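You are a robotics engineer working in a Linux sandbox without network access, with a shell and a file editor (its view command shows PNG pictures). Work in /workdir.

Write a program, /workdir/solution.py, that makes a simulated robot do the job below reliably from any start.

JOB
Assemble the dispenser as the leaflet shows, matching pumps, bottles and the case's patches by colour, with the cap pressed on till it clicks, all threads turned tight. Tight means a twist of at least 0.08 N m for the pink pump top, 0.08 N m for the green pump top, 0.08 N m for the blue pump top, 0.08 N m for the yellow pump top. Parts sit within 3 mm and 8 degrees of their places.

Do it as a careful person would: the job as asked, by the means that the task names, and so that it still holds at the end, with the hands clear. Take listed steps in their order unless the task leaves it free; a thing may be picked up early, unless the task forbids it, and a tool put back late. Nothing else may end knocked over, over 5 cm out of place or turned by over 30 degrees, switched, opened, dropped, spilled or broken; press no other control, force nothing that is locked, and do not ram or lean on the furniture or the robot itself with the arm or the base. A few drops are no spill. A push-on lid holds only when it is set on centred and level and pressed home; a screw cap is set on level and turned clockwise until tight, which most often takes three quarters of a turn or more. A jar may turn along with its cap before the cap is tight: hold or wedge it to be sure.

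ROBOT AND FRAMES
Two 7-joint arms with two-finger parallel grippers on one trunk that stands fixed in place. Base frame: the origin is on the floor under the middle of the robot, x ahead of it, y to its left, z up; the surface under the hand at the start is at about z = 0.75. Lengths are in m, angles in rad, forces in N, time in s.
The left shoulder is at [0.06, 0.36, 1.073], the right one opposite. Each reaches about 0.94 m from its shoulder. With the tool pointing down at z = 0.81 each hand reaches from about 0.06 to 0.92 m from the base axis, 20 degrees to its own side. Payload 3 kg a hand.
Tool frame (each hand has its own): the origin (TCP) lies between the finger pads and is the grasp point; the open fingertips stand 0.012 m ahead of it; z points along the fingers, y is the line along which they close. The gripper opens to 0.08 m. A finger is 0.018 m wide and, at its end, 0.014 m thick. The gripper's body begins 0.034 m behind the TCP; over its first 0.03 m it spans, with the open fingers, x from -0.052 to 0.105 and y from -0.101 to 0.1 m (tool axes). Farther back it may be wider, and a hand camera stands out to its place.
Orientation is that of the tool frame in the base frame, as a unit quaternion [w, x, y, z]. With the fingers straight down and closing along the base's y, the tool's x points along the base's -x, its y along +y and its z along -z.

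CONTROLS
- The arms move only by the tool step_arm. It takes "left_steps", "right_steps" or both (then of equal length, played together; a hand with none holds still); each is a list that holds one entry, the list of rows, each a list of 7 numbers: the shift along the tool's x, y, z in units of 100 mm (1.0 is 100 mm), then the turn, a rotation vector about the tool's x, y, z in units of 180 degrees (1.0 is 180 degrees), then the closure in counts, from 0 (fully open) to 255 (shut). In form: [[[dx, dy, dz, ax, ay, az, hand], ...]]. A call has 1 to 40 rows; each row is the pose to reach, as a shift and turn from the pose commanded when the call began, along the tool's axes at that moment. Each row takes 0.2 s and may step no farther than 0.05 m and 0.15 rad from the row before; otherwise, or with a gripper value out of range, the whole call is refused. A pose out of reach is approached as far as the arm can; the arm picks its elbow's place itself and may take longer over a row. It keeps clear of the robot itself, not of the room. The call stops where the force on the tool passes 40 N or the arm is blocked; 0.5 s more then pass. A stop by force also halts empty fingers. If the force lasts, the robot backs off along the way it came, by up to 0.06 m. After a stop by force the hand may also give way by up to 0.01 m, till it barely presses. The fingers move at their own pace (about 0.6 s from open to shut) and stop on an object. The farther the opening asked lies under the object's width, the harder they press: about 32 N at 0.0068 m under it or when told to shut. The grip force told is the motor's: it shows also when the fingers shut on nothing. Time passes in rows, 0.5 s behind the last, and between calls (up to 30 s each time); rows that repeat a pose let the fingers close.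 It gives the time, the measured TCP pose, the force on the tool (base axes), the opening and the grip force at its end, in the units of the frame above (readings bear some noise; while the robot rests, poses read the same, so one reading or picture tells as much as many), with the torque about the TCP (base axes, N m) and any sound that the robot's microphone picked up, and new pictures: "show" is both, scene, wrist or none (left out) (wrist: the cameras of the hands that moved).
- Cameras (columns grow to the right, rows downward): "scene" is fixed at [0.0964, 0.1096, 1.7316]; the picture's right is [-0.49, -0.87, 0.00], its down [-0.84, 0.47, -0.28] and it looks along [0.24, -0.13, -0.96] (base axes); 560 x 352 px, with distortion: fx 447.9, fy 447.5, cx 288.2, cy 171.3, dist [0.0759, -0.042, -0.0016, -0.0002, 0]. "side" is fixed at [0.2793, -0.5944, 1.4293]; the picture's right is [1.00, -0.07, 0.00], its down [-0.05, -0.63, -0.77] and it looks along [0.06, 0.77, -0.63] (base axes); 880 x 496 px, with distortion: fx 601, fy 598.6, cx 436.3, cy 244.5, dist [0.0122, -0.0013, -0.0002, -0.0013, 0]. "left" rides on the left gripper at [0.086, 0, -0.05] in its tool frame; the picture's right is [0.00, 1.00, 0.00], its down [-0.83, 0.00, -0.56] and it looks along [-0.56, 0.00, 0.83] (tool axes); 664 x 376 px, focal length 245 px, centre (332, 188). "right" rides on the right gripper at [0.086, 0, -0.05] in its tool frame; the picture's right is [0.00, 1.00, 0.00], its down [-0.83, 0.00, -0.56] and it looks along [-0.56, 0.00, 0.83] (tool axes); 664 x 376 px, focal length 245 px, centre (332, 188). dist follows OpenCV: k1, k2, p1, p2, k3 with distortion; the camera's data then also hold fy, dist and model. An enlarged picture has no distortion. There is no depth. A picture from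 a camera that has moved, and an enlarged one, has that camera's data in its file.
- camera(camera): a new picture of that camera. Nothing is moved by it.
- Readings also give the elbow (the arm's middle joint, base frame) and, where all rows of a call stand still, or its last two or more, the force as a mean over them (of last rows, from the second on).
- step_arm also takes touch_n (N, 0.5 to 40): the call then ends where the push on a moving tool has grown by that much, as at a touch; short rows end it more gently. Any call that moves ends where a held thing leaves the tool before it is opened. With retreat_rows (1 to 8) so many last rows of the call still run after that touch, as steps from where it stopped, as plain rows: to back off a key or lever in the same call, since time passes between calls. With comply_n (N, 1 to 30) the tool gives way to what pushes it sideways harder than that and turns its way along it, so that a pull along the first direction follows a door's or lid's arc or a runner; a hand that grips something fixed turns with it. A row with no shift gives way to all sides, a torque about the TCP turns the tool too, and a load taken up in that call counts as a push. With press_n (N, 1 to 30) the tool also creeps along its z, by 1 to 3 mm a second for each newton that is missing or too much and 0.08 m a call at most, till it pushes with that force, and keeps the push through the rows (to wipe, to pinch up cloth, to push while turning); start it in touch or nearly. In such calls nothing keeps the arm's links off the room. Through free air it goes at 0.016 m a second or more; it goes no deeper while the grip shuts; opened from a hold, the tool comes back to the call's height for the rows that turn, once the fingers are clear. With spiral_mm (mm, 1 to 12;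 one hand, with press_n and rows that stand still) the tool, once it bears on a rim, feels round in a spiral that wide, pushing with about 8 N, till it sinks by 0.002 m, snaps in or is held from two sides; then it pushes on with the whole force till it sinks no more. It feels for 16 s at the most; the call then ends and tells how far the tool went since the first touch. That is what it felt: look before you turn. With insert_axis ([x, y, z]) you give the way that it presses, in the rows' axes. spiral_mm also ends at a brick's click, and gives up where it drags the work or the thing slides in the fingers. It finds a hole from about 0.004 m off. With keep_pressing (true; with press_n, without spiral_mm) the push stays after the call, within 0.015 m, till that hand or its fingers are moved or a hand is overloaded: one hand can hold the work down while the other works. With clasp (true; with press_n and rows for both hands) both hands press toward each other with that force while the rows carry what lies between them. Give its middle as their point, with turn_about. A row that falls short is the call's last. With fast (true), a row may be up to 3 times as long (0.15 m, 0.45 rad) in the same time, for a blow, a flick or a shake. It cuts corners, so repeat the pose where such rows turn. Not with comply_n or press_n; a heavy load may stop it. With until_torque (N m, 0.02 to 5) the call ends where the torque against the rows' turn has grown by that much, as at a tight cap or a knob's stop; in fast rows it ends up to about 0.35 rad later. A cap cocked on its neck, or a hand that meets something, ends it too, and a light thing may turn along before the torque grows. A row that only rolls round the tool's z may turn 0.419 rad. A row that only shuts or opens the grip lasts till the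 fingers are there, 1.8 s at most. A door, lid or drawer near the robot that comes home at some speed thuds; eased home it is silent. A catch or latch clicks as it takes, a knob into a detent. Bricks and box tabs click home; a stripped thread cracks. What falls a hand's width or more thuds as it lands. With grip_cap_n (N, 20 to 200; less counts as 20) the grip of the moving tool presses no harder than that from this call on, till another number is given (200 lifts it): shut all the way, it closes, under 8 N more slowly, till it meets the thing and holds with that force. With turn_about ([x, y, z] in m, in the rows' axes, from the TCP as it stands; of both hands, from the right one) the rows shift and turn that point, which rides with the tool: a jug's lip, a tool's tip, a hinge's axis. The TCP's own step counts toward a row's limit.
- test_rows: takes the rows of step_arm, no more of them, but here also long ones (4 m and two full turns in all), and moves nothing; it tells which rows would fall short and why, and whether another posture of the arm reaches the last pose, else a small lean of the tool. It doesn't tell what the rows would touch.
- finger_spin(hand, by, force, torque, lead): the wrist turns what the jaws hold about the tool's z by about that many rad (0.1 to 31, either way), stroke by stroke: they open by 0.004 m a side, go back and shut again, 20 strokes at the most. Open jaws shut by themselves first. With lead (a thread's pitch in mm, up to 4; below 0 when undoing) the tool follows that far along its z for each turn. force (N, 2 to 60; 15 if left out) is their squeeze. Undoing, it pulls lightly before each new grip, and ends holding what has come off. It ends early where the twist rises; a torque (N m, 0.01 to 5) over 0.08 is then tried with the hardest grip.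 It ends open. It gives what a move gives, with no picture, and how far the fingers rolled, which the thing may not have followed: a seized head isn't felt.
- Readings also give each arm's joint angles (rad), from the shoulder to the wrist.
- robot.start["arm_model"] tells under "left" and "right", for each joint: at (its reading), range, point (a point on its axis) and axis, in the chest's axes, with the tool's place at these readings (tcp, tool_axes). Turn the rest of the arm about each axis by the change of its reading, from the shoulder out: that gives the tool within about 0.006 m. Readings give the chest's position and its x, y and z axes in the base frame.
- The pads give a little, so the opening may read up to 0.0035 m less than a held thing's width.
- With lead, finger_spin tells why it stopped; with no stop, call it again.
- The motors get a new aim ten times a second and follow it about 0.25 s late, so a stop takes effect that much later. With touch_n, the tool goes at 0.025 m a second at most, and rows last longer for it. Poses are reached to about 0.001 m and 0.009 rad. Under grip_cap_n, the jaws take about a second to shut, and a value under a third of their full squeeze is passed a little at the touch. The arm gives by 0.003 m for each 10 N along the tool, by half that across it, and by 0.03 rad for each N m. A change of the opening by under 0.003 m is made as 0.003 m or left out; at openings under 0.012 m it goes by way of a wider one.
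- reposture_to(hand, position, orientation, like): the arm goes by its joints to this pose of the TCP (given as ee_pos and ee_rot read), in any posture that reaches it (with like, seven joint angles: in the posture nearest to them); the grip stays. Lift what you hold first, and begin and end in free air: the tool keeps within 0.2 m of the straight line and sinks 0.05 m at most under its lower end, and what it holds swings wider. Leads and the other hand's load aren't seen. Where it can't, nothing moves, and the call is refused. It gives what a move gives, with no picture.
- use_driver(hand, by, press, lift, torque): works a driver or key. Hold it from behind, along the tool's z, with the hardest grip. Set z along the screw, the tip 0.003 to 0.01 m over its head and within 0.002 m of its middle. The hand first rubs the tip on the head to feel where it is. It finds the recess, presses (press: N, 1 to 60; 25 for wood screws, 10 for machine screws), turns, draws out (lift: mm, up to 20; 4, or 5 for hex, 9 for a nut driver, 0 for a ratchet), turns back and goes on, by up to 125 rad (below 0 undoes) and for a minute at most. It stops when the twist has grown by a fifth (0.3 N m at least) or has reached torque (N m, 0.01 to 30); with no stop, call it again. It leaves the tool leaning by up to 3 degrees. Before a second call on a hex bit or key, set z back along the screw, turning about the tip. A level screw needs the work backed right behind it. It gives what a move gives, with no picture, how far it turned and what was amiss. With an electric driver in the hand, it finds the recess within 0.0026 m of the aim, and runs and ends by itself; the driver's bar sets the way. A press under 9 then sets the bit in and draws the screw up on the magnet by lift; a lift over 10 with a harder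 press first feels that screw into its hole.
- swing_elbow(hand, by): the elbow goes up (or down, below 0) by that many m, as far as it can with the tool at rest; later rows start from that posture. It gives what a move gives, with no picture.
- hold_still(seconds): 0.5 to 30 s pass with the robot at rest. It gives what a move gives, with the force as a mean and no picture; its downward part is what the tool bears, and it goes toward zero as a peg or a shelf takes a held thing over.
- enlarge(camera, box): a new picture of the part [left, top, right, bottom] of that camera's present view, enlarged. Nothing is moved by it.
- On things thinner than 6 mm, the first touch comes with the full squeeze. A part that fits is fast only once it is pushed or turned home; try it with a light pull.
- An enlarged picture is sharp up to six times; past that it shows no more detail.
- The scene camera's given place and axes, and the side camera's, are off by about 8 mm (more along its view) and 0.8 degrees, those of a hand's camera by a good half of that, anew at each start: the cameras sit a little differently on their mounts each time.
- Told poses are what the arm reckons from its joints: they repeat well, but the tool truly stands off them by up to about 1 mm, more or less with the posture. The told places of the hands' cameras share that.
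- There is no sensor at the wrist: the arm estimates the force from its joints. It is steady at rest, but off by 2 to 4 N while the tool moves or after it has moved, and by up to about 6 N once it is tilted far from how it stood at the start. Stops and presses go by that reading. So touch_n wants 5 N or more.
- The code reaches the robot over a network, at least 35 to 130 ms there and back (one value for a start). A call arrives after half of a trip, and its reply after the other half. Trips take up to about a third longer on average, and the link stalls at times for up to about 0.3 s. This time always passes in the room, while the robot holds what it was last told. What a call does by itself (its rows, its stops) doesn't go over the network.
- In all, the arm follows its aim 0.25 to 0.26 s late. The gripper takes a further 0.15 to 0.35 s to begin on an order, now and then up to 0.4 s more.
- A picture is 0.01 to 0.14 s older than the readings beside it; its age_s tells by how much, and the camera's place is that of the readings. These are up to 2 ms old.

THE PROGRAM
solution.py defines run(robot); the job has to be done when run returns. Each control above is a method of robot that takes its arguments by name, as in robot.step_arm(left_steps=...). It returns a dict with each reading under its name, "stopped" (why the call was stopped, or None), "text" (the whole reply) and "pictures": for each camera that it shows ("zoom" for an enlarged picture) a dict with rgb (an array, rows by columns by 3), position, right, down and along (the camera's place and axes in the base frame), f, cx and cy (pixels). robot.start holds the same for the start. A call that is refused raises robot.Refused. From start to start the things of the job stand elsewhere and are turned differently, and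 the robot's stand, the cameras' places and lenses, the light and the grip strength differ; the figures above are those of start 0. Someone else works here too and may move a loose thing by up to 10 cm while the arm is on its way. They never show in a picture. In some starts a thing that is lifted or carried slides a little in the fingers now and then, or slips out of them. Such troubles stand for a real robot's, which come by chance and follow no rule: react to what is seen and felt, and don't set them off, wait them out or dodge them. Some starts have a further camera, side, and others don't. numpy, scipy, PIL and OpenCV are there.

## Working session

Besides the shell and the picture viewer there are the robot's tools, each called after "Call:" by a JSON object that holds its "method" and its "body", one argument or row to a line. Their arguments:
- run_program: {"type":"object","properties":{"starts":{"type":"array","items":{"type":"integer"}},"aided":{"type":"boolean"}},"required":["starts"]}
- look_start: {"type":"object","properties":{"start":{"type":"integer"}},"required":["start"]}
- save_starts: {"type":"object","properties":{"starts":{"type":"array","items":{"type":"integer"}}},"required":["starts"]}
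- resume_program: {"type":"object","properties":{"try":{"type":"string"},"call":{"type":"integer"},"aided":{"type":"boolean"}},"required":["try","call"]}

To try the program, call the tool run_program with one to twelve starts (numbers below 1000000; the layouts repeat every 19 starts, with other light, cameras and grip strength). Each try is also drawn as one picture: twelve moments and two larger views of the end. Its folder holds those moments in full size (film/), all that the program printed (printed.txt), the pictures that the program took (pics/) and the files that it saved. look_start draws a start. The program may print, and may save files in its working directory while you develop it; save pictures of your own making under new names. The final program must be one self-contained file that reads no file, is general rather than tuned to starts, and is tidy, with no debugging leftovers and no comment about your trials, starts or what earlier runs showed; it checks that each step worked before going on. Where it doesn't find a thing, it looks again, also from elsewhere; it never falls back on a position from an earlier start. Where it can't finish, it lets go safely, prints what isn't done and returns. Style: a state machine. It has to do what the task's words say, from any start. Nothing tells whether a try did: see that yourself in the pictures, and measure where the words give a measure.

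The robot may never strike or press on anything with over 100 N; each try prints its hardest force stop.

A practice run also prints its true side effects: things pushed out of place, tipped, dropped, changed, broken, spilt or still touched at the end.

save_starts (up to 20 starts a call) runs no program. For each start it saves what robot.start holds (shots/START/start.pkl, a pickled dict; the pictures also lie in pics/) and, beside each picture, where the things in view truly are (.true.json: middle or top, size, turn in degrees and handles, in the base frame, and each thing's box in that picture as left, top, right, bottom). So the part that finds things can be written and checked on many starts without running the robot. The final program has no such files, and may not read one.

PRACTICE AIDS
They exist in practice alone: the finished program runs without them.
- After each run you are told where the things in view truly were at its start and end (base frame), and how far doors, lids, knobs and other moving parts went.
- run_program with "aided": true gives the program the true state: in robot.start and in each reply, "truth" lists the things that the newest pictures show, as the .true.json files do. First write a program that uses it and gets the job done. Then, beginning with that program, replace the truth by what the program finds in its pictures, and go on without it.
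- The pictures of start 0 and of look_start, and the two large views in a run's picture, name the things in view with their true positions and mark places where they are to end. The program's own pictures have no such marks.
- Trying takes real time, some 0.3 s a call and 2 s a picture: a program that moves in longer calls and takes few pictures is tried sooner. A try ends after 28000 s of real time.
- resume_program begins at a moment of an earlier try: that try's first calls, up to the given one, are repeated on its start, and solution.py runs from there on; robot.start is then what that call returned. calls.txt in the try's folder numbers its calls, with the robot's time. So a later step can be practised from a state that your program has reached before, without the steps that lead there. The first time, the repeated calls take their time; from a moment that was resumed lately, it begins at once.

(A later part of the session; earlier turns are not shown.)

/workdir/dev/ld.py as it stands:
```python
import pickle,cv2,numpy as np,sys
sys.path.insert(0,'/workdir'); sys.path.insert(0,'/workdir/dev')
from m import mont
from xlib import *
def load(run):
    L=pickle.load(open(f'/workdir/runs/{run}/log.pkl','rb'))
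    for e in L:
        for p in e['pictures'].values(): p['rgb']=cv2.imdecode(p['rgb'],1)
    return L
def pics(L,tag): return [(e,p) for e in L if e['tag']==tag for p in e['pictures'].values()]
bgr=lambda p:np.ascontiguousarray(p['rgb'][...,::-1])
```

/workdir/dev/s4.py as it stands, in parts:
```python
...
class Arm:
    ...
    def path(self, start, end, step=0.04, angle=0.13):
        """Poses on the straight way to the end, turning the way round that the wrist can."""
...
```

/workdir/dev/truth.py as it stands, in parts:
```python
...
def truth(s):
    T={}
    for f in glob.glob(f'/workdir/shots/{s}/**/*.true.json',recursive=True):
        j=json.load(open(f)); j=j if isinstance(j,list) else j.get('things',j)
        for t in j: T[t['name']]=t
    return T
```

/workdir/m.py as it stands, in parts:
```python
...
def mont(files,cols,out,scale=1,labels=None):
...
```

```bash
cd /workdir; cat dev/s3.py
```

```text
# --------------------------------------------------------------------------- the table

class Table:
    """What is known about the things on the table, and the ways to find them in pictures."""

    def __init__(self):
        self.leaflet = None
        self.bare = None
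        self.board = Thing("board", board_shape(), 0.4)
        self.rack = Thing("rack", rack_shape(), 0.45)
        self.case = Thing("case", case_shape(), 0.42)
        self.cap = Thing("cap", cap_shape(), 0.57)
        self.bottles = {colour: Thing(colour + " bottle", bottle_shape(colour)) for colour in COLOURS}
        self.pumps = {colour: Thing(colour + " pump", pump_shape(colour)) for colour in COLOURS}

    def all_things(self):
        return [self.board, self.rack, self.case, *self.bottles.values(), *self.pumps.values(), self.cap]

    def things(self, *but):
        """The things whose poses are known."""
        return [thing for thing in self.all_things() if thing.pose is not None and thing not in but]

    def opaque(self, *but):
        return self.things(self.cap, *but)

    def socket_of(self, thing):
        """The number of the board's socket that the thing stands in, or None."""
        if thing.pose is not None and thing.stands:
            gaps = np.linalg.norm(self.board.pose.apply(SOCKETS) - thing.pose.pos, axis=1)
            if gaps.min() < 6 * MM:
                return int(gaps.argmin())
        return None

    def allowed(self, middles):
        """Where a thing of the job may be: near the board and not inside of the leaflet."""
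        near = np.linalg.norm(middles - (self.board.pose or Pose([0.5, 0, TABLE])).pos, axis=1) < 0.65
        return near if self.leaflet is None else near & (self.leaflet.height(middles) < 0.03)

    def rested(self, pose):
        """The pose at the exact height of what it stands on, if it stands on something known."""
        gaps = TABLE + np.array([0, BOARD_TOP, RACK_TOP]) - pose.pos[2]
        gap = gaps[np.abs(gaps).argmin()]
        return pose.shifted(Z * gap) if pose.tilt < 6 * DEG and abs(gap) < 3 * MM else pose

    def spread(self, thing, pose, shift):
        """How far a guess may be off, given the shift along the table in mm."""
        if thing in (self.board, self.rack, self.case):
            return shift, shift, 0.7, 0, 0, shift * MM / thing.shape.radius / DEG
        if thing is self.cap:
            return shift, shift, 1.5, 3, 3, 1.5 * shift
        if pose.tilt > 25 * DEG:
            return shift, shift, 2, 4, 4, 2 * shift
        if thing in self.pumps.values():
            return shift, shift, 0.8, 1, 1, 0
        return shift, shift, 1, 2, 2, 3 * shift

    def measure(self, thing, guess, views, shift=3):
        """Fit a thing near a guess.  Returns its pose and the share of its edges found."""
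        return fit(thing.shape, self.rested(guess), views, self.spread(thing, guess, shift),
                   self.opaque(thing), guess.apply(thing.shape.middle))

    def confirm(self, thing, views, shift=3):
        """Is the thing still about where it was?  If so, note its pose as it is now seen."""
        pose, quality = self.measure(thing, thing.pose, views, shift)
        if quality >= thing.least_quality:
            thing.put(pose)
        return quality >= thing.least_quality

    def find(self, thing, views):
        """Search the views for a thing, and note its pose, or None."""
        thing.put(None)
        best, shift = 0, 8 if thing in (self.board, self.rack) else 4
        for score, guess in self.candidates(thing, views):
            pose, quality = self.measure(thing, guess, views, shift)
            if score > 0.4 and quality >= thing.least_quality and score + quality > best:
                best = score + quality
                thing.put(pose)

    def update(self, views):
        """Bring all that lies free on the table up to date."""
        free = [thing for thing in self.all_things() if thing.host is None]
        lost = [thing for thing in free if thing.pose is None or not self.confirm(thing, views)]
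        for thing in lost:
            thing.put(None)
        for thing in lost:
            if thing is self.board or self.board.pose is not None:
                self.find(thing, views)
        if self.board.pose is not None:
            self.bare = BareTable(self, views)

    def candidates(self, thing, views):
        """Likely poses of a thing, with their scores."""
        if thing is self.cap:
            return self.cap_candidates(views)
        ways = np.arange(0, 360, 15) * DEG
        floors = (TABLE, TABLE + BOARD_TOP)
        explained = self.opaque(self.board, self.rack)
        if thing in (self.board, self.rack):
            rests = [(TABLE, turn(Z * yaw)) for yaw in np.arange(-80, 81, 10) * DEG]
            explained = self.things(self.cap) if thing is self.rack else []
            explained = [other for other in explained if other is self.board]
        elif thing is self.case:
            rests = [(z, turn(Z * way)) for way in ways for z in (TABLE, *floors)]
        elif thing in self.pumps.values():
            rests = [(TABLE + RACK_TOP, (self.rack.pose or Pose()).rot)] * 16
            rests += [(z + COLLAR_RADIUS, lying(way)) for way in ways for z in floors]
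        else:
            rests = [(z, np.eye(3)) for z in floors] * 6
            rests += [(z + BOTTLE_HALF, lying(way)) for way in ways for z in floors]
        found = search(thing.shape, rests, views, self.allowed, explained)
        if thing in self.bottles.values():
            found += [(score, pose @ upright((0, 0, 0), yaw * DEG))
                      for score, pose in found[:1] if pose.tilt < 1 for yaw in (30, 60)]
        return found

    def cap_candidates(self, views):
        """The cap has no colour of its own, so its outline is tried all over the table."""
        board = self.board
        local = block(range(-220, 160, 5), range(-400, 300, 5), [0])
        local = local[self.allowed(board.pose.apply(local) + X * 0.05)]
        for thing in self.opaque(board):
            own = (thing.pose.inverse() @ board.pose).apply(local)
            nearest = np.clip(own, thing.shape.points.min(axis=0), thing.shape.points.max(axis=0))
            local = local[np.linalg.norm(own - nearest, axis=1) > 0.02]
        half = board.shape.points.max(axis=0)
        outward = (local - np.clip(local, -half, half)) @ board.pose.rot.T
        gap = np.linalg.norm(outward, axis=1, keepdims=True)
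        slope = (gap < 0.04) * BOARD_TOP / (gap + 0.035)        # it leans where it overhangs the board
        places = np.tile(board.pose.apply(local) + Z * slope * 0.035, (9, 1))
        rotations = np.vstack([turn(np.cross(Z, unit(outward)) * slope) @ turn(Z * yaw)
                               for yaw in np.arange(0, 90, 10) * DEG])
        wide = [view for view in views if view.focal < 1.5 * FOCAL]
        scores = outline_scores(self.cap.shape, places, rotations, wide, self.opaque(board))
        return [(scores[i], Pose(places[i], rotations[i]))
                for i in distinct(scores, places, rotations[:, :, 2], 0.015, 10)]


class BareTable:
    """A map, in 1 mm cells, of where the pictures show nothing but the table's top."""

    SIZE, COARSE = np.array([800, 1200]), 4

    def __init__(self, table, views):
        self.corner = table.board.pose.pos[:2] - [0.35, 0.7]
        cells = np.indices(self.SIZE // self.COARSE).transpose(1, 2, 0) * self.COARSE + self.COARSE / 2
        self.points = np.dstack([self.corner + cells * MM, np.full(cells.shape[:2], TABLE)])
        solids = [thing.pose.apply(solid.points) for thing in table.things() for solid in thing.shape.solids]
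        votes = seen = 0
        for view in views:
            plain = cv2.GaussianBlur(view.map("plain"), (0, 0), 1.0)
            light = plain[..., 0]
            rough = np.hypot(cv2.Sobel(light, -1, 1, 0), cv2.Sobel(light, -1, 0, 1)) / 8
            even = (cv2.dilate(rough, np.ones((3, 3))) < 0.025) & (np.hypot(plain[..., 1], plain[..., 2]) < 0.12)
            even &= light > np.percentile(light, 80) - 0.9
            pixels = view.project(self.points)
            in_sight = view.read(view.without(view.map("open"), solids), pixels)
            votes, seen = votes + in_sight * view.read(even, pixels), seen + in_sight
        bare = (votes > 0.6 * seen).astype(np.uint8)
        self.mask = np.kron(bare, np.ones((self.COARSE, self.COARSE), np.uint8))

    def cells(self, points):
        return np.clip(((points[..., :2] - self.corner) / MM).astype(int), 0, self.SIZE - 1)


class Relief:
    """The height of everything on the table, for keeping the hand and its load clear."""

    MARGINS = np.array([1.5, 3, 6, 12]) * MM
    UNKNOWN = 0.03                  # the height taken for whatever else lies on the table

    def __init__(self, table, without=None, wanted=None):
        self.bare, self.leaflet = table.bare, table.leaflet
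        heights = np.where(self.bare.mask, 0, self.UNKNOWN).astype(np.float32)
        if wanted is not None:
            hull = self.outline(wanted.points)
            cv2.fillConvexPoly(heights, hull, 0)
            cv2.polylines(heights, [hull], True, 0, 70)
        pieces = [thing.pose.apply(solid.points) for thing in table.things(without) for solid in thing.shape.solids]
        for points in sorted(pieces, key=lambda points: points[:, 2].max()):
            cv2.fillConvexPoly(heights, self.outline(points), float(points[:, 2].max() - TABLE))
        if self.leaflet is not None:
            sheet = np.kron(self.leaflet.height(self.bare.points), np.ones((self.bare.COARSE,) * 2))
            heights = np.maximum(heights, sheet.astype(np.float32))
        self.heights, self.grown, grown_by = heights, [], 0
        for margin in self.MARGINS:
            more = int(margin / MM) - grown_by
            heights = cv2.dilate(heights, cv2.getStructuringElement(cv2.MORPH_ELLIPSE, (2 * more + 1,) * 2))
            self.grown.append(heights + TABLE + margin)
            grown_by += more

    def outline(self, points):
        return cv2.convexHull(self.bare.cells(points)[:, ::-1].astype(np.int32))

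    def lift(self, points, level=-1):
        """How far these points must rise to be clear by that level's margin."""
        row, column = self.bare.cells(points).T
        return (self.grown[level][row, column] - points[:, 2]).max()

    def level(self, points):
        """How many of the margins these points keep."""
        return sum(self.lift(points, level) <= 0 for level in range(len(self.MARGINS)))

    def free_spots(self, radius, near, count):
        """Places on the bare table with that much room round them, the nearest first."""
        room = cv2.distanceTransform((self.heights == 0).astype(np.uint8), cv2.DIST_L2, 5)[::30, ::30]
        spots = np.argwhere(room * MM > radius) * 30 * MM + self.bare.corner
        spots = np.c_[spots, np.full(len(spots), TABLE)]
        return spots[np.argsort(np.linalg.norm(spots - near, axis=1))[:count]]
```

```bash
cd /workdir; cat dev/s4.py
```

```text
# ---------------------------------------------------------------------------- the arms

class Setback(Exception):
    """A step did not work out."""


class Arm:
    """One arm with its hand and camera."""

    OPEN = 0.08
    WRIST_REACH = 0.712
    ROLL_RANGE = 2.7                # either way from the middle of the wrist's range

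    def __init__(self, robot, name):
        self.robot, self.name, self.lens = robot, name, Lens()
        side = 1 if name == "left" else -1
        self.shoulder = np.array([0.06, 0.36 * side, 1.073])
        self.roll_middle = -45 * DEG * side
        self.rest = Pose([0.36, 0.36 * side, 1.42], pointing_down())
        self.reading, self.correction, self.closure, self.heard = robot.start, Pose(), 0, []

    def call(self, control, **arguments):
        reply = getattr(self.robot, control)(**arguments)
        if self.name + "_ee_pos" in reply:
            self.reading = reply
        if reply.get("heard"):
            self.heard.append(str(reply["heard"]))
        return reply

    @property
    def told(self):
        w, x, y, z = self.reading[self.name + "_ee_rot"]
        return Pose(self.reading[self.name + "_ee_pos"], Rotation.from_quat([x, y, z, w]).as_matrix())

    @property
    def pose(self):
        """The tool's pose, in agreement with the camera's place in the latest picture."""
        return self.told @ self.correction

    @property
    def opening(self):
        return self.reading[self.name + "_grip_width"]

    def yaw_range(self, pos):
        middle = heading(pos - self.shoulder) + self.roll_middle
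        return middle - self.ROLL_RANGE, middle + self.ROLL_RANGE

    def yaw(self, pose):
        """The tool's yaw, counted on through the wrist's range."""
        middle = np.mean(self.yaw_range(pose.pos))
        return middle + wrap(heading(pose.rot[:, 1]) - 90 * DEG - middle)

    def wrist(self, pose):
        outward = unit((pose.pos - self.shoulder) * [1, 1, 0])
        return pose.pos - 0.207 * pose.axis - 0.088 * unit(np.cross(np.cross(Z, outward), -pose.axis))

    def strain(self, pose):
        """A cost for how awkward the tool's pose is; infinite where it is out of reach."""
        low, high = self.yaw_range(pose.pos)
        reach = np.linalg.norm(self.wrist(pose) - self.shoulder)
        yaw = self.yaw(pose)
        if not (low < yaw < high and 0.24 < reach < self.WRIST_REACH
                and pose.axis[2] < -np.cos(54 * DEG) and abs(pose.rot[2, 1]) < 0.4):
            return np.inf
        sideways = abs(np.cross(Z, unit((pose.pos - self.shoulder) * [1, 1, 0])) @ pose.axis)
        return 40 * max(0, reach - 0.67) + 20 * max(0, 0.3 - reach) + 0.1 * abs(yaw) + sideways

    def path(self, start, end, step=0.04, angle=0.13):
        """Poses on the straight way to the end, turning the way round that the wrist can."""
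        first, last = self.yaw(start), self.yaw(end)
        lean = turn(-Z * first) @ start.rot
        bend = turn_vector(turn(-Z * last) @ end.rot @ lean.T)
        count = np.ceil(max(np.linalg.norm(end.pos - start.pos) / step,
                            (abs(last - first) + np.linalg.norm(bend)) / angle, 1e-6))
        return [Pose(start.pos + (end.pos - start.pos) * t,
                     turn(Z * (first + (last - first) * t)) @ turn(bend * t) @ lean)
                for t in np.arange(1, count + 1) / count]

    def rows(self, poses):
        here = self.pose.inverse()
        return [[*map(float, local.pos * 10), *map(float, turn_vector(local.rot) / np.pi), self.closure]
                for local in (here @ pose for pose in poses)]

    def play(self, rows, **options):
        return self.call("step_arm", **{self.name + "_steps": [rows]}, **options)["stopped"]

    def follow(self, poses, **options):
        """Go through the poses, one row each.  Returns why it stopped early, or None."""
        while poses:
            rows = list(itertools.takewhile(lambda row: np.linalg.norm(row[3:6]) < 0.9, self.rows(poses[:40])))
            stopped = self.play(rows, **options)
            if stopped:
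                return stopped
            poses = poses[len(rows):]
        return None

    def go(self, *targets, step=0.04):
        """Move in straight lines through free air, pausing at each target."""
        poses = []
        for start, end in zip((self.pose, *targets), targets):
            poses += self.path(start, end, step) + [end]
        stopped = self.follow(poses)
        if stopped:
            raise Setback(f"the {self.name} arm was stopped: {stopped}")
        if np.linalg.norm(self.pose.pos - targets[-1].pos) > 8 * MM:
            raise Setback(f"the {self.name} arm fell short")

    def settle(self, target, tolerance):
        """Go to the target and correct what remains across the table, as far as the arm can."""
        self.go(target, step=0.02)
        for _ in range(3):
            miss = self.pose.pos - target.pos
            if np.linalg.norm(miss[:2]) < tolerance:
                break
            self.go(target.shifted(0.3 * miss))

    def feel(self, target, force=6, step=4 * MM):
        """Move slowly till the target or a touch."""
        return self.follow(self.path(self.pose, target, step), touch_n=force)

    def reaches(self, *targets):
        """Would the arm get through these poses, from where it is?"""
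        poses = []
        for start, end in zip((self.pose, *targets), targets):
            poses += self.path(start, end, 0.5, 1.2)
        reply = self.call("test_rows", **{self.name + "_steps": [self.rows(poses)]})
        return not reply.get(self.name + " hand would fall short")

    def set_opening(self, opening):
        """Set the opening for the rows that follow."""
        self.closure = int(np.clip(round(255 * (1 - opening / self.OPEN)), 0, 255))

    def open_to(self, opening):
        self.set_opening(opening)
        self.play([[0, 0, 0, 0, 0, 0, self.closure]])

    def look(self, points=None):
        """A picture; given points, one enlarged as far as it still shows them all."""
        box = None
        if points is not None:
            local = (self.pose @ CAMERA @ self.lens.error).inverse().apply(points)
            pixels = np.clip(local[:, :2] / np.maximum(local[:, 2:], MM) * FOCAL + PICTURE_SIZE / 2, 0, PICTURE_SIZE)
            low, high = pixels.min(axis=0) - 10, pixels.max(axis=0) + 10
            half = PICTURE_SIZE / 2 * np.clip(((high - low) / PICTURE_SIZE).max(), 1 / 5, 1)
            middle = np.clip((low + high) / 2, half, PICTURE_SIZE - half)
            if half[0] < 0.45 * PICTURE_SIZE[0]:
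                box = [int(round(value)) for value in (*(middle - half), *(middle + half))]
        if box is None:
            picture = self.call("camera", camera=self.name)["pictures"][self.name]
        else:
            picture = self.call("enlarge", camera=self.name, box=box)["pictures"]["zoom"]
        view = View(picture, self.lens, self.opening)
        self.correction = self.told.inverse() @ view.tool
        return view

    @staticmethod
    def viewpoint(point, yaw, pitch, height):
        """The tool's pose, at that height, from which the camera looks straight at the point."""
        rot = pointing_down(yaw * DEG, pitch * DEG)
        along, offset = rot @ CAMERA.axis, rot @ CAMERA.pos
        return Pose(point + along * (height + offset[2] - point[2]) / along[2] - offset, rot)


# ---------------------------------------------------------------------- grasps and goals

Grasp = namedtuple("Grasp", "cost tool width opening")      # tool: its pose in the thing's frame


def grasp_at(height, yaw, pitch, width, opening, cost=0.0, aside=0.0):
    """A grasp on the thing's axis, or that far aside of it toward where the hand leans."""
    rot = pointing_down(yaw * DEG, pitch * DEG)
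    lean = turn(Z * yaw * DEG) @ X * (1 if pitch > 0 else -1)
    return Grasp(cost, Pose(Z * height + lean * aside, rot), width, opening)


class Goal:
    """A place for a thing, in a host's frame or, with no host, in the base frame.

    entry: how far above that place the thing first meets the host.
    looks: the heights above the place at which the hand stops to look and correct.
    slack: how far short of the place the thing may be let go."""

    def __init__(self, place, host=None, entry=0.0, looks=(), slack=4 * MM, cost=0.0):
        self.place, self.host, self.entry, self.looks, self.slack = place, host, entry, looks, slack
        self.cost = cost

    @property
    def pose(self):
        if self.host is None:
            return self.place
        pose = self.host.pose @ self.place
        return upright(pose.pos, pose.yaw)


class Planner:
    """Chooses a grasp and a goal for which the hand is clear and the arm at ease."""

    FINGER_COSTS = (np.inf, 1.5, 0.5, 0.1, 0)       # by the number of margins kept
    HAND_COSTS = (np.inf, np.inf, 2.5, 0.7, 0)

    def __init__(self, table, thing):
        self.thing = thing
        self.before = Relief(table, wanted=thing)
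        self.after = Relief(table, without=thing)

    def cost(self, arm, tool, opening, relief):
        cost = arm.strain(tool)
        if cost < np.inf:
            cost += self.FINGER_COSTS[relief.level(tool.apply(finger_points(opening)))]
        if cost < np.inf:
            joint = arm.wrist(tool) + block((-60, 0, 60), (-60, 0, 60), [-60])
            cost += self.HAND_COSTS[relief.level(np.vstack([tool.apply(HAND_POINTS), joint]))]
        return cost

    def goal_cost(self, arm, grasp, goal):
        tool = goal.pose @ grasp.tool
        cost = self.cost(arm, tool, release_opening(grasp), self.after)
        if cost < np.inf and goal.host is not None:
            eye, foot = tool.apply(CAMERA.pos), goal.pose.pos + Z * 5 * MM
            sight = eye + (foot - eye) * np.linspace(0, 0.8, 15)[:, None] + Z * goal.looks[-1]
            cost += 1.0 * (self.after.lift(sight, 0) > 0)
        return cost

    def choices(self, arm, grasps, goals, held=False):
        """The few best (cost, grasp, goal), the best first."""
        picks = [(grasp.cost + (0 if held else self.cost(arm, self.thing.pose @ grasp.tool, grasp.opening,
                                                         self.before)), grasp) for grasp in grasps]
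        pairs = [(cost + goal.cost + arm.strain(goal.pose @ grasp.tool), cost, grasp, goal)
                 for cost, grasp in sorted(picks, key=lambda pick: pick[0])[:24] if cost < np.inf for goal in goals]
        best = []
        for least, cost, grasp, goal in sorted(pairs, key=lambda pair: pair[0]):
            if least == np.inf or (len(best) == 8 and least > best[-1][0]):
                break
            cost += goal.cost + self.goal_cost(arm, grasp, goal)
            if cost < np.inf:
                best = sorted(best + [(cost, grasp, goal)], key=lambda choice: choice[0])[:8]
        return best


def release_opening(grasp):
    return min(round(grasp.width + 8 * MM, 3), Arm.OPEN)
```

View /workdir/start0/pics/000_side.png

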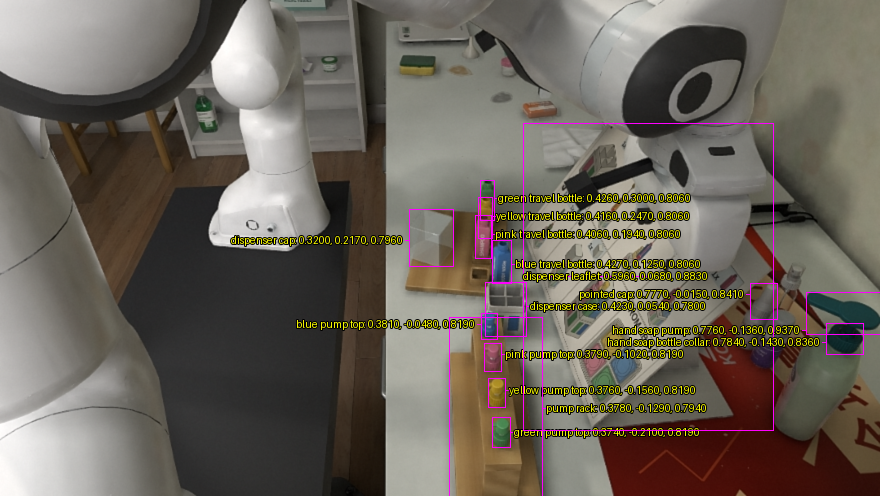

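View /workdir/start0/pics/000_left.png

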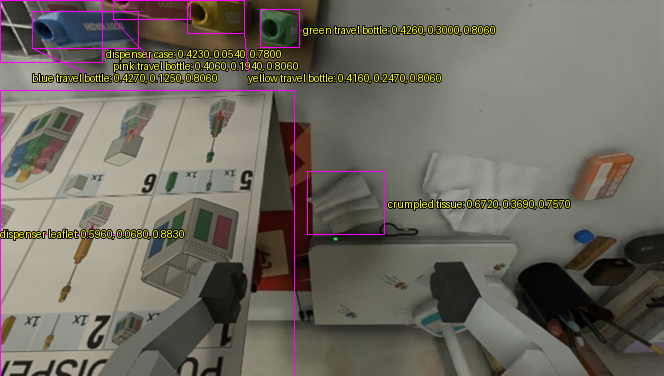

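```bash
cd /workdir; cat dev/vz.py dev/truth.py m.py; echo ----; cat dev/xlib.py; echo ---; cat dev/e9.py; ls runs; ls runs/012_start0 runs/009_start1
```

```text
import sys,time,pickle; sys.path.insert(0,'/workdir/dev'); sys.path.insert(0,'/workdir')
from ld import load,pics,bgr,mont
from truth import truth
for _f in ('s1','s2','s3'): exec(compile(open(f'/workdir/dev/{_f}.py').read(),_f+'.py','exec'))
np.set_printoptions(precision=4,suppress=True,linewidth=200)
def draw(view,items,others=(),crop=None,gain=1.3):
    k=1; im=np.clip(view.rgb[...,::-1]*gain,0,255).astype(np.uint8); allp=[]
    P=[px for shape,pose in items for m,pts,px,n in visible_edges(shape,pose,view,others)]
    P=np.vstack(P) if P else np.array([[332.,188]]); o=np.zeros(2)
    if crop:
        c=(P.min(0)+P.max(0))/2; h=(P.max(0)-P.min(0)).max()/2*1.15+6; k=crop/2/h; o=c-h
        im=cv2.warpAffine(im,np.array([[k,0,-o[0]*k],[0,k,-o[1]*k]]),(crop,crop),flags=cv2.INTER_CUBIC)
    im=np.ascontiguousarray(im)
    for p in ((P-o)*k).round().astype(int): cv2.circle(im,tuple(map(int,p)),1 if crop else 0,(0,0,255),-1)
    return im
def tpose(t):
    n=t['name']; c=np.array(t['centre'],float); yaw=(t['yaw']+90)*DEG
    dz={'travel':0.0445,'pump top':-0.0185,'case':0.03,'cap':0.0345,'board':0.013,'rack':0.044}
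    return upright(c-Z*[v for k,v in dz.items() if k in n][0],yaw)
import json,glob,numpy as np
def truth(s):
    T={}
    for f in glob.glob(f'/workdir/shots/{s}/**/*.true.json',recursive=True):
        j=json.load(open(f)); j=j if isinstance(j,list) else j.get('things',j)
        for t in j: T[t['name']]=t
    return T
import cv2,numpy as np,sys
def mont(files,cols,out,scale=1,labels=None):
    ims=[cv2.imread(f) if isinstance(f,str) else f for f in files]
    ims=[cv2.resize(i,None,fx=scale,fy=scale,interpolation=cv2.INTER_CUBIC if scale>1 else cv2.INTER_AREA) for i in ims]
    h=max(i.shape[0] for i in ims);w=max(i.shape[1] for i in ims)
    rows=(len(ims)+cols-1)//cols
    M=np.zeros((rows*h,cols*w,3),np.uint8)
    for k,i in enumerate(ims):
        r,c=divmod(k,cols);M[r*h:r*h+i.shape[0],c*w:c*w+i.shape[1]]=i
        cv2.putText(M,str(labels[k] if labels else k),(c*w+3,r*h+16),0,0.55,(0,255,255),2)
    cv2.imwrite(out,M)
----
import numpy as np, cv2, pickle, time
from scipy.spatial.transform import Rotation as Rot
np.set_printoptions(precision=4,suppress=True,linewidth=200)
RD=np.diag([-1.,1,-1])
def Rz(a): return Rot.from_rotvec([0,0,a]).as_matrix()
def Ry(a): return Rot.from_rotvec([0,a,0]).as_matrix()
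def Rx(a): return Rot.from_rotvec([a,0,0]).as_matrix()
def down(yaw=0,pitch=0): return Rz(np.radians(yaw))@RD@Ry(np.radians(pitch))
def R_of(q): return Rot.from_quat([q[1],q[2],q[3],q[0]]).as_matrix()
C0=Rot.from_matrix(np.array([[0,1,0],[-0.8267,0,-0.5626],[-0.5626,0,0.8267]]).T).as_matrix(); c0=np.array([0.0862,0,-0.0507])
class X:
    def __init__(s,robot):
        s.off={h:(np.zeros(3),np.eye(3)) for h in ('left','right')}; s.robot=robot; s.r=robot.start; s.log=[]; s.cl={'left':0,'right':0}; s.truth={}
        s.take(robot.start,'start')
        for h in s.cl: s.cl[h]=0 if s.r[h+'_grip_width']>0.078 else 255
    def take(s,r,tag=''):
        if 'left_ee_pos' in r: s.r=r
        for c,p in r.get('pictures',{}).items():
            c=getattr(s,'zc',None) if c=='zoom' else c
            if c in s.off:
                R=Rot.from_matrix(np.c_[p['right'],p['down'],p['along']]).as_matrix()@C0.T
                s.off[c]=(p['position']-R@c0-s.r[c+'_ee_pos'],R@R_of(s.r[c+'_ee_rot']).T)
        for t in r.get('truth',[]): s.truth[t['name']]=t
        e={k:v for k,v in s.r.items() if k not in('pictures','text','truth','arm_model')}
        e['pictures']={k:dict(v,rgb=cv2.imencode('.png',v['rgb'])[1]) for k,v in r.get('pictures',{}).items()}
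        e['tag']=tag; e['truth']=r.get('truth'); s.log.append(e)
        return r
    def save(s): pickle.dump(s.log,open('log.pkl','wb'))
    def pose(s,h): return np.array(s.r[h+'_ee_pos'])+s.off[h][0],s.off[h][1]@R_of(s.r[h+'_ee_rot'])
    def rows(s,h,p,R,cl,step,ang,hold=0):
        p0,R0=s.pose(h); d=R0.T@(np.array(p)-p0); w=Rot.from_matrix(R0.T@R).as_rotvec()
        n=max(1,int(np.ceil(max(np.linalg.norm(d)/step,np.linalg.norm(w)/ang))))
        rr=[[*(d*k/n*10),*(w*k/n/np.pi),cl] for k in range(1,n+1)]
        rr+= [rr[-1]]*hold
        return [[float(x) for x in r] for r in rr]
    def go(s,h,p=None,R=None,cl=None,step=0.04,ang=0.14,hold=0,say=False,**kw):
        p0,R0=s.pose(h)
        p=p0 if p is None else np.array(p); R=R0 if R is None else R
        if cl is not None: s.cl[h]=cl
        while True:
            rr=s.rows(h,p,R,s.cl[h],step,ang,hold)
            r=s.take(s.robot.step_arm(**{h+'_steps':[rr[:40]]},**kw),'go')
            if len(rr)<=40 or r['stopped']: break
        if r['stopped'] or say: s.say(h,r,p,R)
        return r
    def say(s,h,r,p=None,R=None):
        p1,R1=s.pose(h)
        ex={k:v for k,v in r.items() if not k.startswith(('left_','right_','chest','pictures','text','truth','head','left joints','right joints','time_s'))}
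        print('t=%.1f'%r['time_s'],h,p1,'' if p is None else 'err %s %s'%(((p1-p)*1e3).round(1),np.degrees(Rot.from_matrix(R1@R.T).as_rotvec()).round(2)),'F',r[h+'_wrist_force'],'T',r[h+'_ft_torque'],'w',r[h+'_grip_width'],r[h+'_gripper_force'],ex)
    def width(s,h,w,**kw):
        s.cl[h]=int(np.clip(round(255*(1-w/0.08)),0,255))
        r=s.take(s.robot.step_arm(**{h+'_steps':[[[0,0,0,0,0,0,s.cl[h]]]]},**kw),'grip'); return r
    def cam(s,c,tag=''): return s.take(s.robot.camera(camera=c),tag or c)['pictures'][c]
    def zoom(s,c,box,tag=''):
        s.zc=c
        return s.take(s.robot.enlarge(camera=c,box=[int(b) for b in box]),tag or 'zoom '+c)['pictures']['zoom']
    def zoom_at(s,h,P,k,tag=''):
        p,R=s.pose(h); q=R.T@(np.array(P)-p)-[0.086,0,-0.0507]
        z=q@[-0.5628,0,0.8266]; u=332+245.2*q[1]/z; v=188+245.2*(q@[-0.8266,0,-0.5628])/z
        a,b=332/k,188/k; u=np.clip(u,a,664-a); v=np.clip(v,b,376-b)
        return s.zoom(h,[u-a,v-b,u+a,v+b],tag)
    def look(s,h,P,d,yaw,pitch=0,**kw):
        R=down(yaw,pitch); c=np.array(P)-d*(R@[-0.5628,0,0.8266])
        return s.go(h,c-R@[0.086,0,-0.0507],R,**kw)
    def T(s,n):
        k=[k for k in s.truth if n in k][0]; return s.truth[k]
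    def tell(s,*names):
        for n in names:
            t=s.T(n); print('   truth',t['name'],t['centre'],t.get('yaw'),t.get('tilt'),t.get('foot_top_z'))
---
def run(robot):
    L,R=Arm(robot,'left'),Arm(robot,'right')
    R.go(R.pose.shifted(Z*0.1),R.rest); print(R.pose.pos,R.reading['right_joint angles'],R.reading['right_elbow'])
    for p in ([0.36,-0.38,0.98],[0.9,-0.38,0.98]):
        poses=L.path(L.pose,Pose(p,pointing_down()),0.5,1.2)
        r=robot.test_rows(left_steps=[L.rows(poses)]); print({k:v for k,v in r.items() if 'text' in k or 'short' in k},list(r))
    L.go(Pose([0.36,0.1,1.15],pointing_down())); r=robot.camera(camera='left'); print([k for k in r])
    L.go(Pose([0.30,-0.3,1.0],pointing_down())); print(L.pose.pos)
    R.look(); robot.camera(camera='scene')
002_start0
003_start16
004_start0
005_start0
006_start0
007_start0
008_start0
009_start1
009_start12
009_start14
009_start17
009_start18
009_start2
009_start4
009_start5
009_start6
009_start7
009_start8
009_start9
010_start0
011_start0
012_start0
013_start15
runs/009_start1:
calls.txt
film
film.png
log.pkl
pics
printed.txt
solution.py

runs/012_start0:
calls.txt
film
film.png
log.pkl
pics
printed.txt
solution.py
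```

```bash
cd /workdir; cat dev/e4.py; echo -----; cat dev/e7.py; echo ------; cat dev/e8.py; cat dev/ld.py
```

```text
def run(robot):
    x=X(robot); h='left'; x.cam(h); t0=time.time()
    yb=np.array(x.T('yellow travel')['centre']); P=lambda z:[yb[0],yb[1],z]
    def st(tag):
        x.cam(h); a,b=x.T('yellow pump'),x.T('yellow travel'); print(tag,'pump',a['yaw'],a['foot_top_z'][1],'bottle',b['yaw'],'board',x.T('board')['centre'],x.T('board')['yaw'])
    def roll(a,dz=0,n=None,**kw):
        n=n or int(np.ceil(abs(a)/20))
        rows=[[0,0,dz*10*k/n,0,0,a/180*k/n,x.cl[h]] for k in range(1,n+1)]
        r=x.take(robot.step_arm(left_steps=[rows],**kw)); return r
    x.go(h,P(0.875),down(0),step=0.02); roll(-50)
    x.go(h,P(0.85),down(50),step=0.003,touch_n=6,say=True); st('touch')
    x.width(h,0.032); x.go(h,P(0.859),down(50)); st('rel')
    x.width(h,0); r=roll(250,0.0017,until_torque=0.1); x.say(h,r); st('s1')
    x.width(h,0.032); roll(-250); x.go(h,P(0.857),down(50)); x.width(h,0); r=roll(230,0.0016,until_torque=0.1); x.say(h,r); st('s2')
    x.width(h,0.032); roll(-200); x.go(h,P(0.856),down(20)); x.width(h,0)
    print(time.time()-t0)
    for i in range(30):
        rows=[[0,0,0,0,0,5/180,255]]*4
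        r=x.take(robot.step_arm(left_steps=[rows])); p,R=x.pose(h)
        print('yaw %.1f'%np.degrees(np.arctan2(-R[1,0],-R[0,0])),'Tz',r['left_ft_torque'][2],r['left_mean force'],r.get('left_mean torque'),[ (k,v) for k,v in r.items() if 'sound' in k],end=' '); st('')
    print(r['text'])
    x.save()
-----
def run(robot):
    x=X(robot); h='left'
    x.go('right',[0.35,-0.45,1.05],down(0))
    x.go(h,[0.36,0.15,1.05],down(0)); x.cam(h)
    pb=np.array([0.406,0.194,0]); Z=np.array([0,0,1.])
    x.go(h,pb+Z*0.9,down(-11),cl=130); x.go(h,pb+Z*0.854,down(-11),step=0.02,hold=1); x.cam(h); x.go(h,pb+Z*0.854,down(-11),say=True)
    x.say(h,x.width(h,0)); x.go(h,pb+Z*0.97,down(-11),step=0.02,say=True)
    a=np.radians(-6); ex=np.array([np.cos(a),np.sin(a),0]); ey=np.array([-np.sin(a),np.cos(a),0])
    C=np.array([0.423,0.054,0])+0.0128*(ex+ey); top=0.81+0.092
    x.go(h,C+Z*0.97,down(-6)); x.go(h,C+Z*(top+0.003),down(-6),hold=1); x.cam(h); x.go(h,C+Z*(top+0.003),down(-6),say=True)
    for dx,dy in [(0,0),(0,-1),(-1,0),(0,1),(1,0),(0,-1.8),(-1.8,0),(0,1.8),(1.8,0),(0,-2.6),(-2.6,0),(0,2.6),(2.6,0)]:
        P=C+(dx*ex+dy*ey)/1000
        x.go(h,P+Z*(top+0.003),down(-6),hold=1); x.zoom_at(h,C+Z*0.815,4,'above'); p0=x.pose(h)[0]
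        r=x.take(robot.step_arm(left_steps=[[[0,0,0.03*k,0,0,0,255] for k in range(1,7)]],touch_n=6))
        x.zoom_at(h,C+Z*0.815,4,'in'); c=x.T('case'); b=x.T('pink travel')
        print('OFF',dx,dy,'depth %.1f'%((top-x.pose(h)[0][2])*1e3),((p0-C)*1e3).round(1)[:2],((x.pose(h)[0]-C)*1e3).round(1)[:2],r['left_wrist_force'],bool(r['stopped']),c['centre'],c['yaw'],c['tilt'],b['centre'],b['tilt'])
        x.go(h,P+Z*(top+0.003),down(-6),step=0.01)
    x.save()
------
def run(robot):
    x=X(robot); h='left'
    x.go('right',[0.35,-0.45,1.05],down(0))
    x.go(h,[0.34,0.2,1.05],down(0)); x.cam(h)
    pb=np.array([0.3195,0.2175,0]); Z=np.array([0,0,1.])
    x.go(h,pb+Z*0.9,down(-30),cl=0); x.go(h,pb+Z*0.85,down(-30),step=0.02,hold=1); x.cam(h,'cappre'); x.go(h,pb+Z*0.816,down(-30),step=0.01,say=True); x.cam(h,'cappre')
    x.say(h,x.width(h,0)); x.go(h,pb+Z*0.95,down(-30),step=0.02,say=True); x.cam(h,'capheld'); x.tell('dispenser cap')
    a=np.radians(-6); ex=np.array([np.cos(a),np.sin(a),0]); ey=np.array([-np.sin(a),np.cos(a),0])
    C=np.array([0.423,0.054,0]); top=0.81+0.054
    x.go(h,C+Z*0.95,down(-6)); x.go(h,C+Z*(top+0.003),down(-6),hold=1); x.cam(h,'capheld'); x.go(h,C+Z*(top+0.003),down(-6),say=True)
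    for dx,dy in [(0,0),(0,-1),(-1,0),(0,1),(1,0),(0,-2),(-2,0),(0,2),(2,0),(0,0)]:
        P=C+(dx*ex+dy*ey)/1000
        x.go(h,P+Z*(top+0.003),down(-6),hold=1); x.zoom_at(h,C+Z*0.815,2,'above'); p0=x.pose(h)[0]
        r=x.take(robot.step_arm(left_steps=[[[0,0,0.03*k,0,0,0,255] for k in range(1,7)]],touch_n=5))
        x.zoom_at(h,C+Z*0.815,2,'in'); c=x.T('case'); b=x.T('dispenser cap')
        print('OFF',dx,dy,'depth %.1f'%((top-x.pose(h)[0][2])*1e3),((p0-C)*1e3).round(1)[:2],r['left_wrist_force'],bool(r['stopped']),c['centre'],c['yaw'],b['centre'],b['tilt'],[ (k,v) for k,v in r.items() if 'sound' in k])
        if (dx,dy)!=(0,0) or len(x.log)<40: x.go(h,P+Z*(top+0.003),down(-6),step=0.01)
    for f in (10,15,20,28):
        r=x.take(robot.step_arm(left_steps=[[[0,0,0,0,0,0,255]]*6],press_n=f)); x.say(h,r); x.zoom_at(h,C+Z*0.815,2,'press'); x.tell('dispenser cap')
    x.width(h,0.08); x.go(h,C+Z*1.0,down(-6)); x.cam(h,'end')
    x.save()
import pickle,cv2,numpy as np,sys
sys.path.insert(0,'/workdir'); sys.path.insert(0,'/workdir/dev')
from m import mont
from xlib import *
def load(run):
    L=pickle.load(open(f'/workdir/runs/{run}/log.pkl','rb'))
    for e in L:
        for p in e['pictures'].values(): p['rgb']=cv2.imdecode(p['rgb'],1)
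    return L
def pics(L,tag): return [(e,p) for e in L if e['tag']==tag for p in e['pictures'].values()]
bgr=lambda p:np.ascontiguousarray(p['rgb'][...,::-1])
```

```bash
cd /workdir; python3 -c "
import sys; sys.path.insert(0,'dev')
from truth import truth
T=truth(1)
for k,t in T.items():
    if any(w in k for w in ('travel','pump top','case','dispenser cap','board','rack')): print(t)
print()
for s in range(19):
    T=truth(s); o=[]
    for w in ('board','rack','dispenser case','dispenser cap','yellow travel','blue travel','pink travel','green travel'):
        k=[k for k in T if w in k and 'key' not in k and 'chop' not in k]
        if k:
            t=T[k[0]]; o.append('%s %.3f %.3f %d%s'%(w[:3] if 'disp' not in w else w[10:13],t['centre'][0],t['centre'][1],t['yaw'],' T%d'%t['tilt'] if t.get('tilt',0)>3 else ''))
    print(s,' | '.join(o))
"
```

```text
{'name': 'dispenser case', 'centre': [0.464, -0.026, 0.78], 'size': [0.058, 0.058, 0.06], 'yaw': -87.0, 'tilt': 0, 'foot_top_z': [0.75, 0.81], 'box': [84, 43, 177, 101]}
{'name': 'pink travel bottle', 'centre': [0.512, 0.146, 0.806], 'size': [0.023, 0.023, 0.089], 'yaw': 127.0, 'tilt': 0, 'foot_top_z': [0.762, 0.851], 'box': [252, 98, 287, 137]}
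{'name': 'green travel bottle', 'centre': [0.472, 0.368, 0.762], 'size': [0.023, 0.023, 0.089], 'yaw': 2.0, 'tilt': 90, 'foot_top_z': [0.75, 0.773], 'box': [402, 67, 474, 90]}
{'name': 'blue travel bottle', 'centre': [0.509, 0.076, 0.806], 'size': [0.023, 0.023, 0.089], 'yaw': -152.0, 'tilt': 0, 'foot_top_z': [0.762, 0.851], 'box': [192, 95, 238, 134]}
{'name': 'yellow travel bottle', 'centre': [0.48, 0.207, 0.806], 'size': [0.023, 0.023, 0.089], 'yaw': -90.0, 'tilt': 0, 'foot_top_z': [0.762, 0.851], 'box': [304, 76, 327, 108]}
{'name': 'pink pump top', 'centre': [0.489, -0.173, 0.819], 'size': [0.02, 0.02, 0.103], 'yaw': -92.0, 'tilt': 0, 'foot_top_z': [0.768, 0.871]}
{'name': 'green pump top', 'centre': [0.486, -0.281, 0.819], 'size': [0.02, 0.02, 0.103], 'yaw': -92.0, 'tilt': 0, 'foot_top_z': [0.768, 0.871]}
{'name': 'blue pump top', 'centre': [0.491, -0.119, 0.819], 'size': [0.02, 0.02, 0.103], 'yaw': -92.0, 'tilt': 0, 'foot_top_z': [0.768, 0.871], 'box': [0, 98, 40, 122]}
{'name': 'yellow pump top', 'centre': [0.488, -0.227, 0.819], 'size': [0.02, 0.02, 0.103], 'yaw': -92.0, 'tilt': 0, 'foot_top_z': [0.768, 0.871]}
{'name': 'dispenser cap', 'centre': [0.367, 0.214, 0.796], 'size': [0.058, 0.058, 0.069], 'yaw': 76.0, 'tilt': 0, 'foot_top_z': [0.762, 0.831], 'box': [296, 0, 344, 12]}
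{'name': 'bottle board', 'centre': [0.44, 0.18, 0.763], 'size': [0.22, 0.16, 0.026], 'yaw': -90.0, 'tilt': 0, 'foot_top_z': [0.75, 0.776], 'box': [199, 0, 387, 113]}
{'name': 'pump rack', 'centre': [0.489, -0.2, 0.794], 'size': [0.23, 0.1, 0.088], 'yaw': -92.0, 'tilt': 0, 'foot_top_z': [0.75, 0.838], 'box': [0, 47, 130, 126]}

0 rac 0.378 -0.129 -93 | cas 0.423 0.054 -96 | cap 0.320 0.217 -120 | yel 0.416 0.247 -101 | blu 0.427 0.125 100 | pin 0.406 0.194 -101 | gre 0.426 0.300 -101
1 boa 0.440 0.180 -90 | rac 0.489 -0.200 -92 | cas 0.464 -0.026 -87 | cap 0.367 0.214 76 | yel 0.480 0.207 -90 | blu 0.509 0.076 -152 | pin 0.512 0.146 127 | gre 0.472 0.368 2 T90
2 rac 0.409 -0.179 -84 | cas 0.436 0.008 -63 | cap 0.313 0.164 8 | yel 0.417 0.207 -98 | blu 0.372 0.085 -153 | pin 0.410 0.154 -98 | gre 0.511 0.255 176 T90
3 boa 0.454 0.112 -89 | rac 0.438 -0.234 -87 | cas 0.489 -0.058 -107 | cap 0.404 0.085 -13 | yel 0.494 0.140 -89 | blu 0.496 0.032 -89 | pin 0.495 0.086 -89 | gre 0.426 0.285 135 T90
4 cas 0.415 -0.060 -78 | cap 0.259 0.064 156 | yel 0.352 0.152 -77 | blu 0.376 0.047 -77 | pin 0.393 0.115 49 | gre 0.436 0.221 -150 T90
5 boa 0.352 0.275 -100 | rac 0.349 -0.102 -99 | cas 0.383 0.093 -104 | cap 0.328 0.366 169 | yel 0.396 0.295 -100 | blu 0.377 0.188 -100 | pin 0.386 0.242 -100 | gre 0.445 0.430 -106 T90
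6 boa 0.681 0.176 -85 | rac 0.713 -0.189 -96 | cas 0.730 0.000 -116 | cap 0.660 0.138 114 | yel 0.719 0.206 -85 | blu 0.728 0.099 -85 | pin 0.723 0.153 -85 | gre 0.668 0.356 149 T90
7 boa 0.343 0.161 -83 | rac 0.355 -0.188 -99 | cas 0.398 -0.018 -97 | cap 0.248 0.134 -31 T14 | yel 0.415 0.206 -28 | blu 0.392 0.085 -83 | pin 0.385 0.138 -83 | gre 0.373 0.246 -83
8 boa 0.438 0.218 -97 | rac 0.428 -0.149 -84 | cas 0.500 0.042 -103 | cap 0.384 0.300 48 | yel 0.481 0.239 -97 | blu 0.467 0.132 -97 | pin 0.474 0.186 -97 | gre 0.471 0.387 10 T90
9 boa 0.393 0.172 -92 | cas 0.413 -0.010 -71 | cap 0.318 0.113 -140 | yel 0.467 0.199 -65 | blu 0.463 0.073 80 | pin 0.431 0.144 -92 | gre 0.475 0.245 128
10 boa 0.337 0.145 -82 | rac 0.377 -0.238 -87 | cas 0.402 -0.040 -110 | cap 0.273 0.073 98 | yel 0.373 0.178 -82 | blu 0.389 0.071 -82 | pin 0.381 0.124 -82 | gre 0.457 0.271 126 T90
11 rac 0.356 -0.286 -93 | cas 0.399 -0.116 -88 | cap 0.273 0.018 134 | yel 0.366 0.080 -91 | blu 0.364 -0.028 -91 | pin 0.365 0.026 -91 | gre 0.469 0.147 -4 T90
12 boa 0.480 0.260 -96 | rac 0.489 -0.099 -101 | cas 0.545 0.078 -90 | cap 0.426 0.372 146 T14 | yel 0.523 0.282 -96 | blu 0.511 0.175 -96 | pin 0.517 0.229 -96 | gre 0.602 0.410 -27 T90
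13 cas 0.427 0.082 -97 | cap 0.309 0.318 90 | yel 0.422 0.296 -95 | blu 0.412 0.188 -95 | pin 0.417 0.242 -95 | gre 0.398 0.379 -123
14 rac 0.328 -0.253 -94 | cas 0.377 -0.037 -61 | cap 0.250 0.115 111 T16 | yel 0.394 0.167 -99 | blu 0.413 0.063 112 | pin 0.385 0.113 -99 | gre 0.403 0.220 -99
15 rac 0.340 -0.298 -77 | cas 0.392 -0.117 -91 | cap 0.262 0.069 -31 | yel 0.402 0.073 72 | blu 0.343 -0.021 -107 | pin 0.359 0.031 -107 | gre 0.363 0.153 2
16 boa 0.445 0.185 -83 | cas 0.466 -0.015 -86 | cap 0.367 0.184 157 | yel 0.481 0.217 -83 | blu 0.495 0.110 -83 | pin 0.488 0.164 -83 | gre 0.506 0.290 31
17 boa 0.349 0.117 -79 | cas 0.400 -0.053 -89 | cap 0.264 0.056 149 T15 | yel 0.419 0.146 14 | blu 0.403 0.045 -79 | pin 0.393 0.098 -79 | gre 0.405 0.186 -131
18 boa 0.484 0.292 -91 | rac 0.502 -0.095 -101 | cas 0.528 0.118 -93 | cap 0.422 0.220 -124 | yel 0.525 0.318 -91 | blu 0.479 0.125 -15 T90 | pin 0.523 0.264 -91 | gre 0.526 0.372 -91
```

```bash
cd /workdir; ls runs/002_start0/pics | head -50; ls runs/003_start16/pics | head -30; cat runs/012_start0/printed.txt | tail -40 | cut -c1-330
```

```text
000_left.json
000_left.png
000_right.json
000_right.png
000_scene.json
000_scene.png
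000_side.json
000_side.png
001_zoom.json
001_zoom.png
002_zoom.json
002_zoom.png
003_zoom.json
003_zoom.png
004_zoom.json
004_zoom.png
005_zoom.json
005_zoom.png
006_zoom.json
006_zoom.png
007_zoom.json
007_zoom.png
008_zoom.json
008_zoom.png
009_right.json
009_right.png
010_zoom.json
010_zoom.png
000_left.json
000_left.png
000_right.json
000_right.png
000_scene.json
000_scene.png
000_side.json
000_side.png
t=10.2 left [0.3197 0.2179 0.8167] err [0.2 0.4 0.7] [0.31 0.05 0.02] F [1.3, 0.5, 0.1] T [0.11, 0.13, -0.08] w 0.0799 0.1 {'stopped': None}
t=12.3 left [0.3203 0.2179 0.8158]  F [1.2, 0.0, 0.2] T [0.16, 0.12, -0.05] w 0.0578 32.4 {'stopped': None}
t=14.3 left [0.3198 0.2168 0.9498] err [ 0.3 -0.7 -0.2] [-0.02 -0.11 -0.24] F [-0.1, -0.1, -1.1] T [0.07, 0.04, -0.03] w 0.0578 31.8 {'stopped': None}
   truth dispenser cap [0.319, 0.216, 0.931] -120.0 0 [0.896, 0.965]
t=20.0 left [0.4238 0.054  0.8672] err [ 0.8 -0.   0.2] [-0.28  0.2   0.13] F [0.4, 0.7, -0.4] T [-0.08, -0.07, -0.06] w 0.0578 32.3 {'stopped': None}
OFF 0 0 depth 8.7 [ 0.1 -0. ] [0.4, 0.6, 1.5] True [0.424, 0.053, 0.78] -96.0 [0.424, 0.053, 0.836] 0 []
OFF 0 -1 depth -0.2 [ 0.3 -0.6] [0.3, 0.4, 0.7] True [0.423, 0.053, 0.78] -96.0 [0.425, 0.052, 0.845] 0 []
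OFF -1 0 depth 8.7 [-0.4  0.2] [1.0, -0.6, 0.6] True [0.424, 0.053, 0.78] -96.0 [0.424, 0.053, 0.836] 0 []
OFF 0 1 depth 8.5 [-0.2  0.8] [0.7, -0.5, 1.0] True [0.424, 0.054, 0.78] -96.0 [0.424, 0.054, 0.836] 0 []
OFF 1 0 depth 8.7 [ 0.4 -0.1] [0.3, -0.4, 0.7] True [0.424, 0.052, 0.78] -96.0 [0.424, 0.053, 0.836] 0 []
OFF 0 -2 depth -0.1 [ 0.3 -2.9] [0.7, -0.6, 1.5] True [0.424, 0.053, 0.78] -96.0 [0.423, 0.05, 0.845] 0 []
OFF -2 0 depth -0.0 [-2.3 -0.4] [-0.4, -0.7, 0.9] True [0.425, 0.053, 0.78] -96.0 [0.421, 0.053, 0.845] 0 []
OFF 0 2 depth -0.2 [-0.3  2.4] [0.2, 0.9, 1.0] True [0.425, 0.053, 0.78] -96.0 [0.423, 0.055, 0.845] 0 []
OFF 2 0 depth 8.6 [2.5 0. ] [1.3, -0.2, 1.1] True [0.426, 0.053, 0.78] -96.0 [0.426, 0.053, 0.836] 0 []
OFF 0 0 depth 8.5 [ 1.  -0.4] [0.6, -0.1, 2.0] True [0.425, 0.053, 0.78] -96.0 [0.425, 0.053, 0.836] 0 []
t=59.1 left [0.4248 0.0536 0.855 ]  F [-0.5, 0.8, 10.8] T [-0.01, -0.01, 0.2] w 0.0578 31.9 {'stopped': None}
   truth dispenser cap [0.425, 0.053, 0.835] -96.0 0 [0.801, 0.87]
t=61.1 left [0.4246 0.0536 0.8542]  F [-0.4, 1.0, 13.8] T [0.11, 0.2, 0.15] w 0.0578 31.4 {'stopped': None, 'heard': 'snap'}
   truth dispenser cap [0.425, 0.053, 0.835] -96.0 0 [0.8, 0.869]
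t=63.1 left [0.4248 0.0532 0.8541]  F [-1.3, 2.1, 19.7] T [0.14, 0.25, 0.16] w 0.0578 31.7 {'stopped': None}
   truth dispenser cap [0.425, 0.052, 0.835] -96.0 0 [0.8, 0.869]
t=65.0 left [0.4256 0.0522 0.8539]  F [-3.2, 4.1, 28.8] T [0.15, 0.22, 0.07] w 0.0578 32.4 {'stopped': None}
   truth dispenser cap [0.426, 0.052, 0.835] -96.0 0 [0.8, 0.869]
```

```bash
cd /workdir; python3 -c "
from m import mont
import glob
f=sorted(glob.glob('runs/002_start0/pics/0*_zoom.png'))
mont(f[:9],3,'v1.png',0.6)
"; python3 - <<'E'
import cv2
print(cv2.imread('/workdir/v1.png').shape)
E
```

```text
(894, 1584, 3)
```

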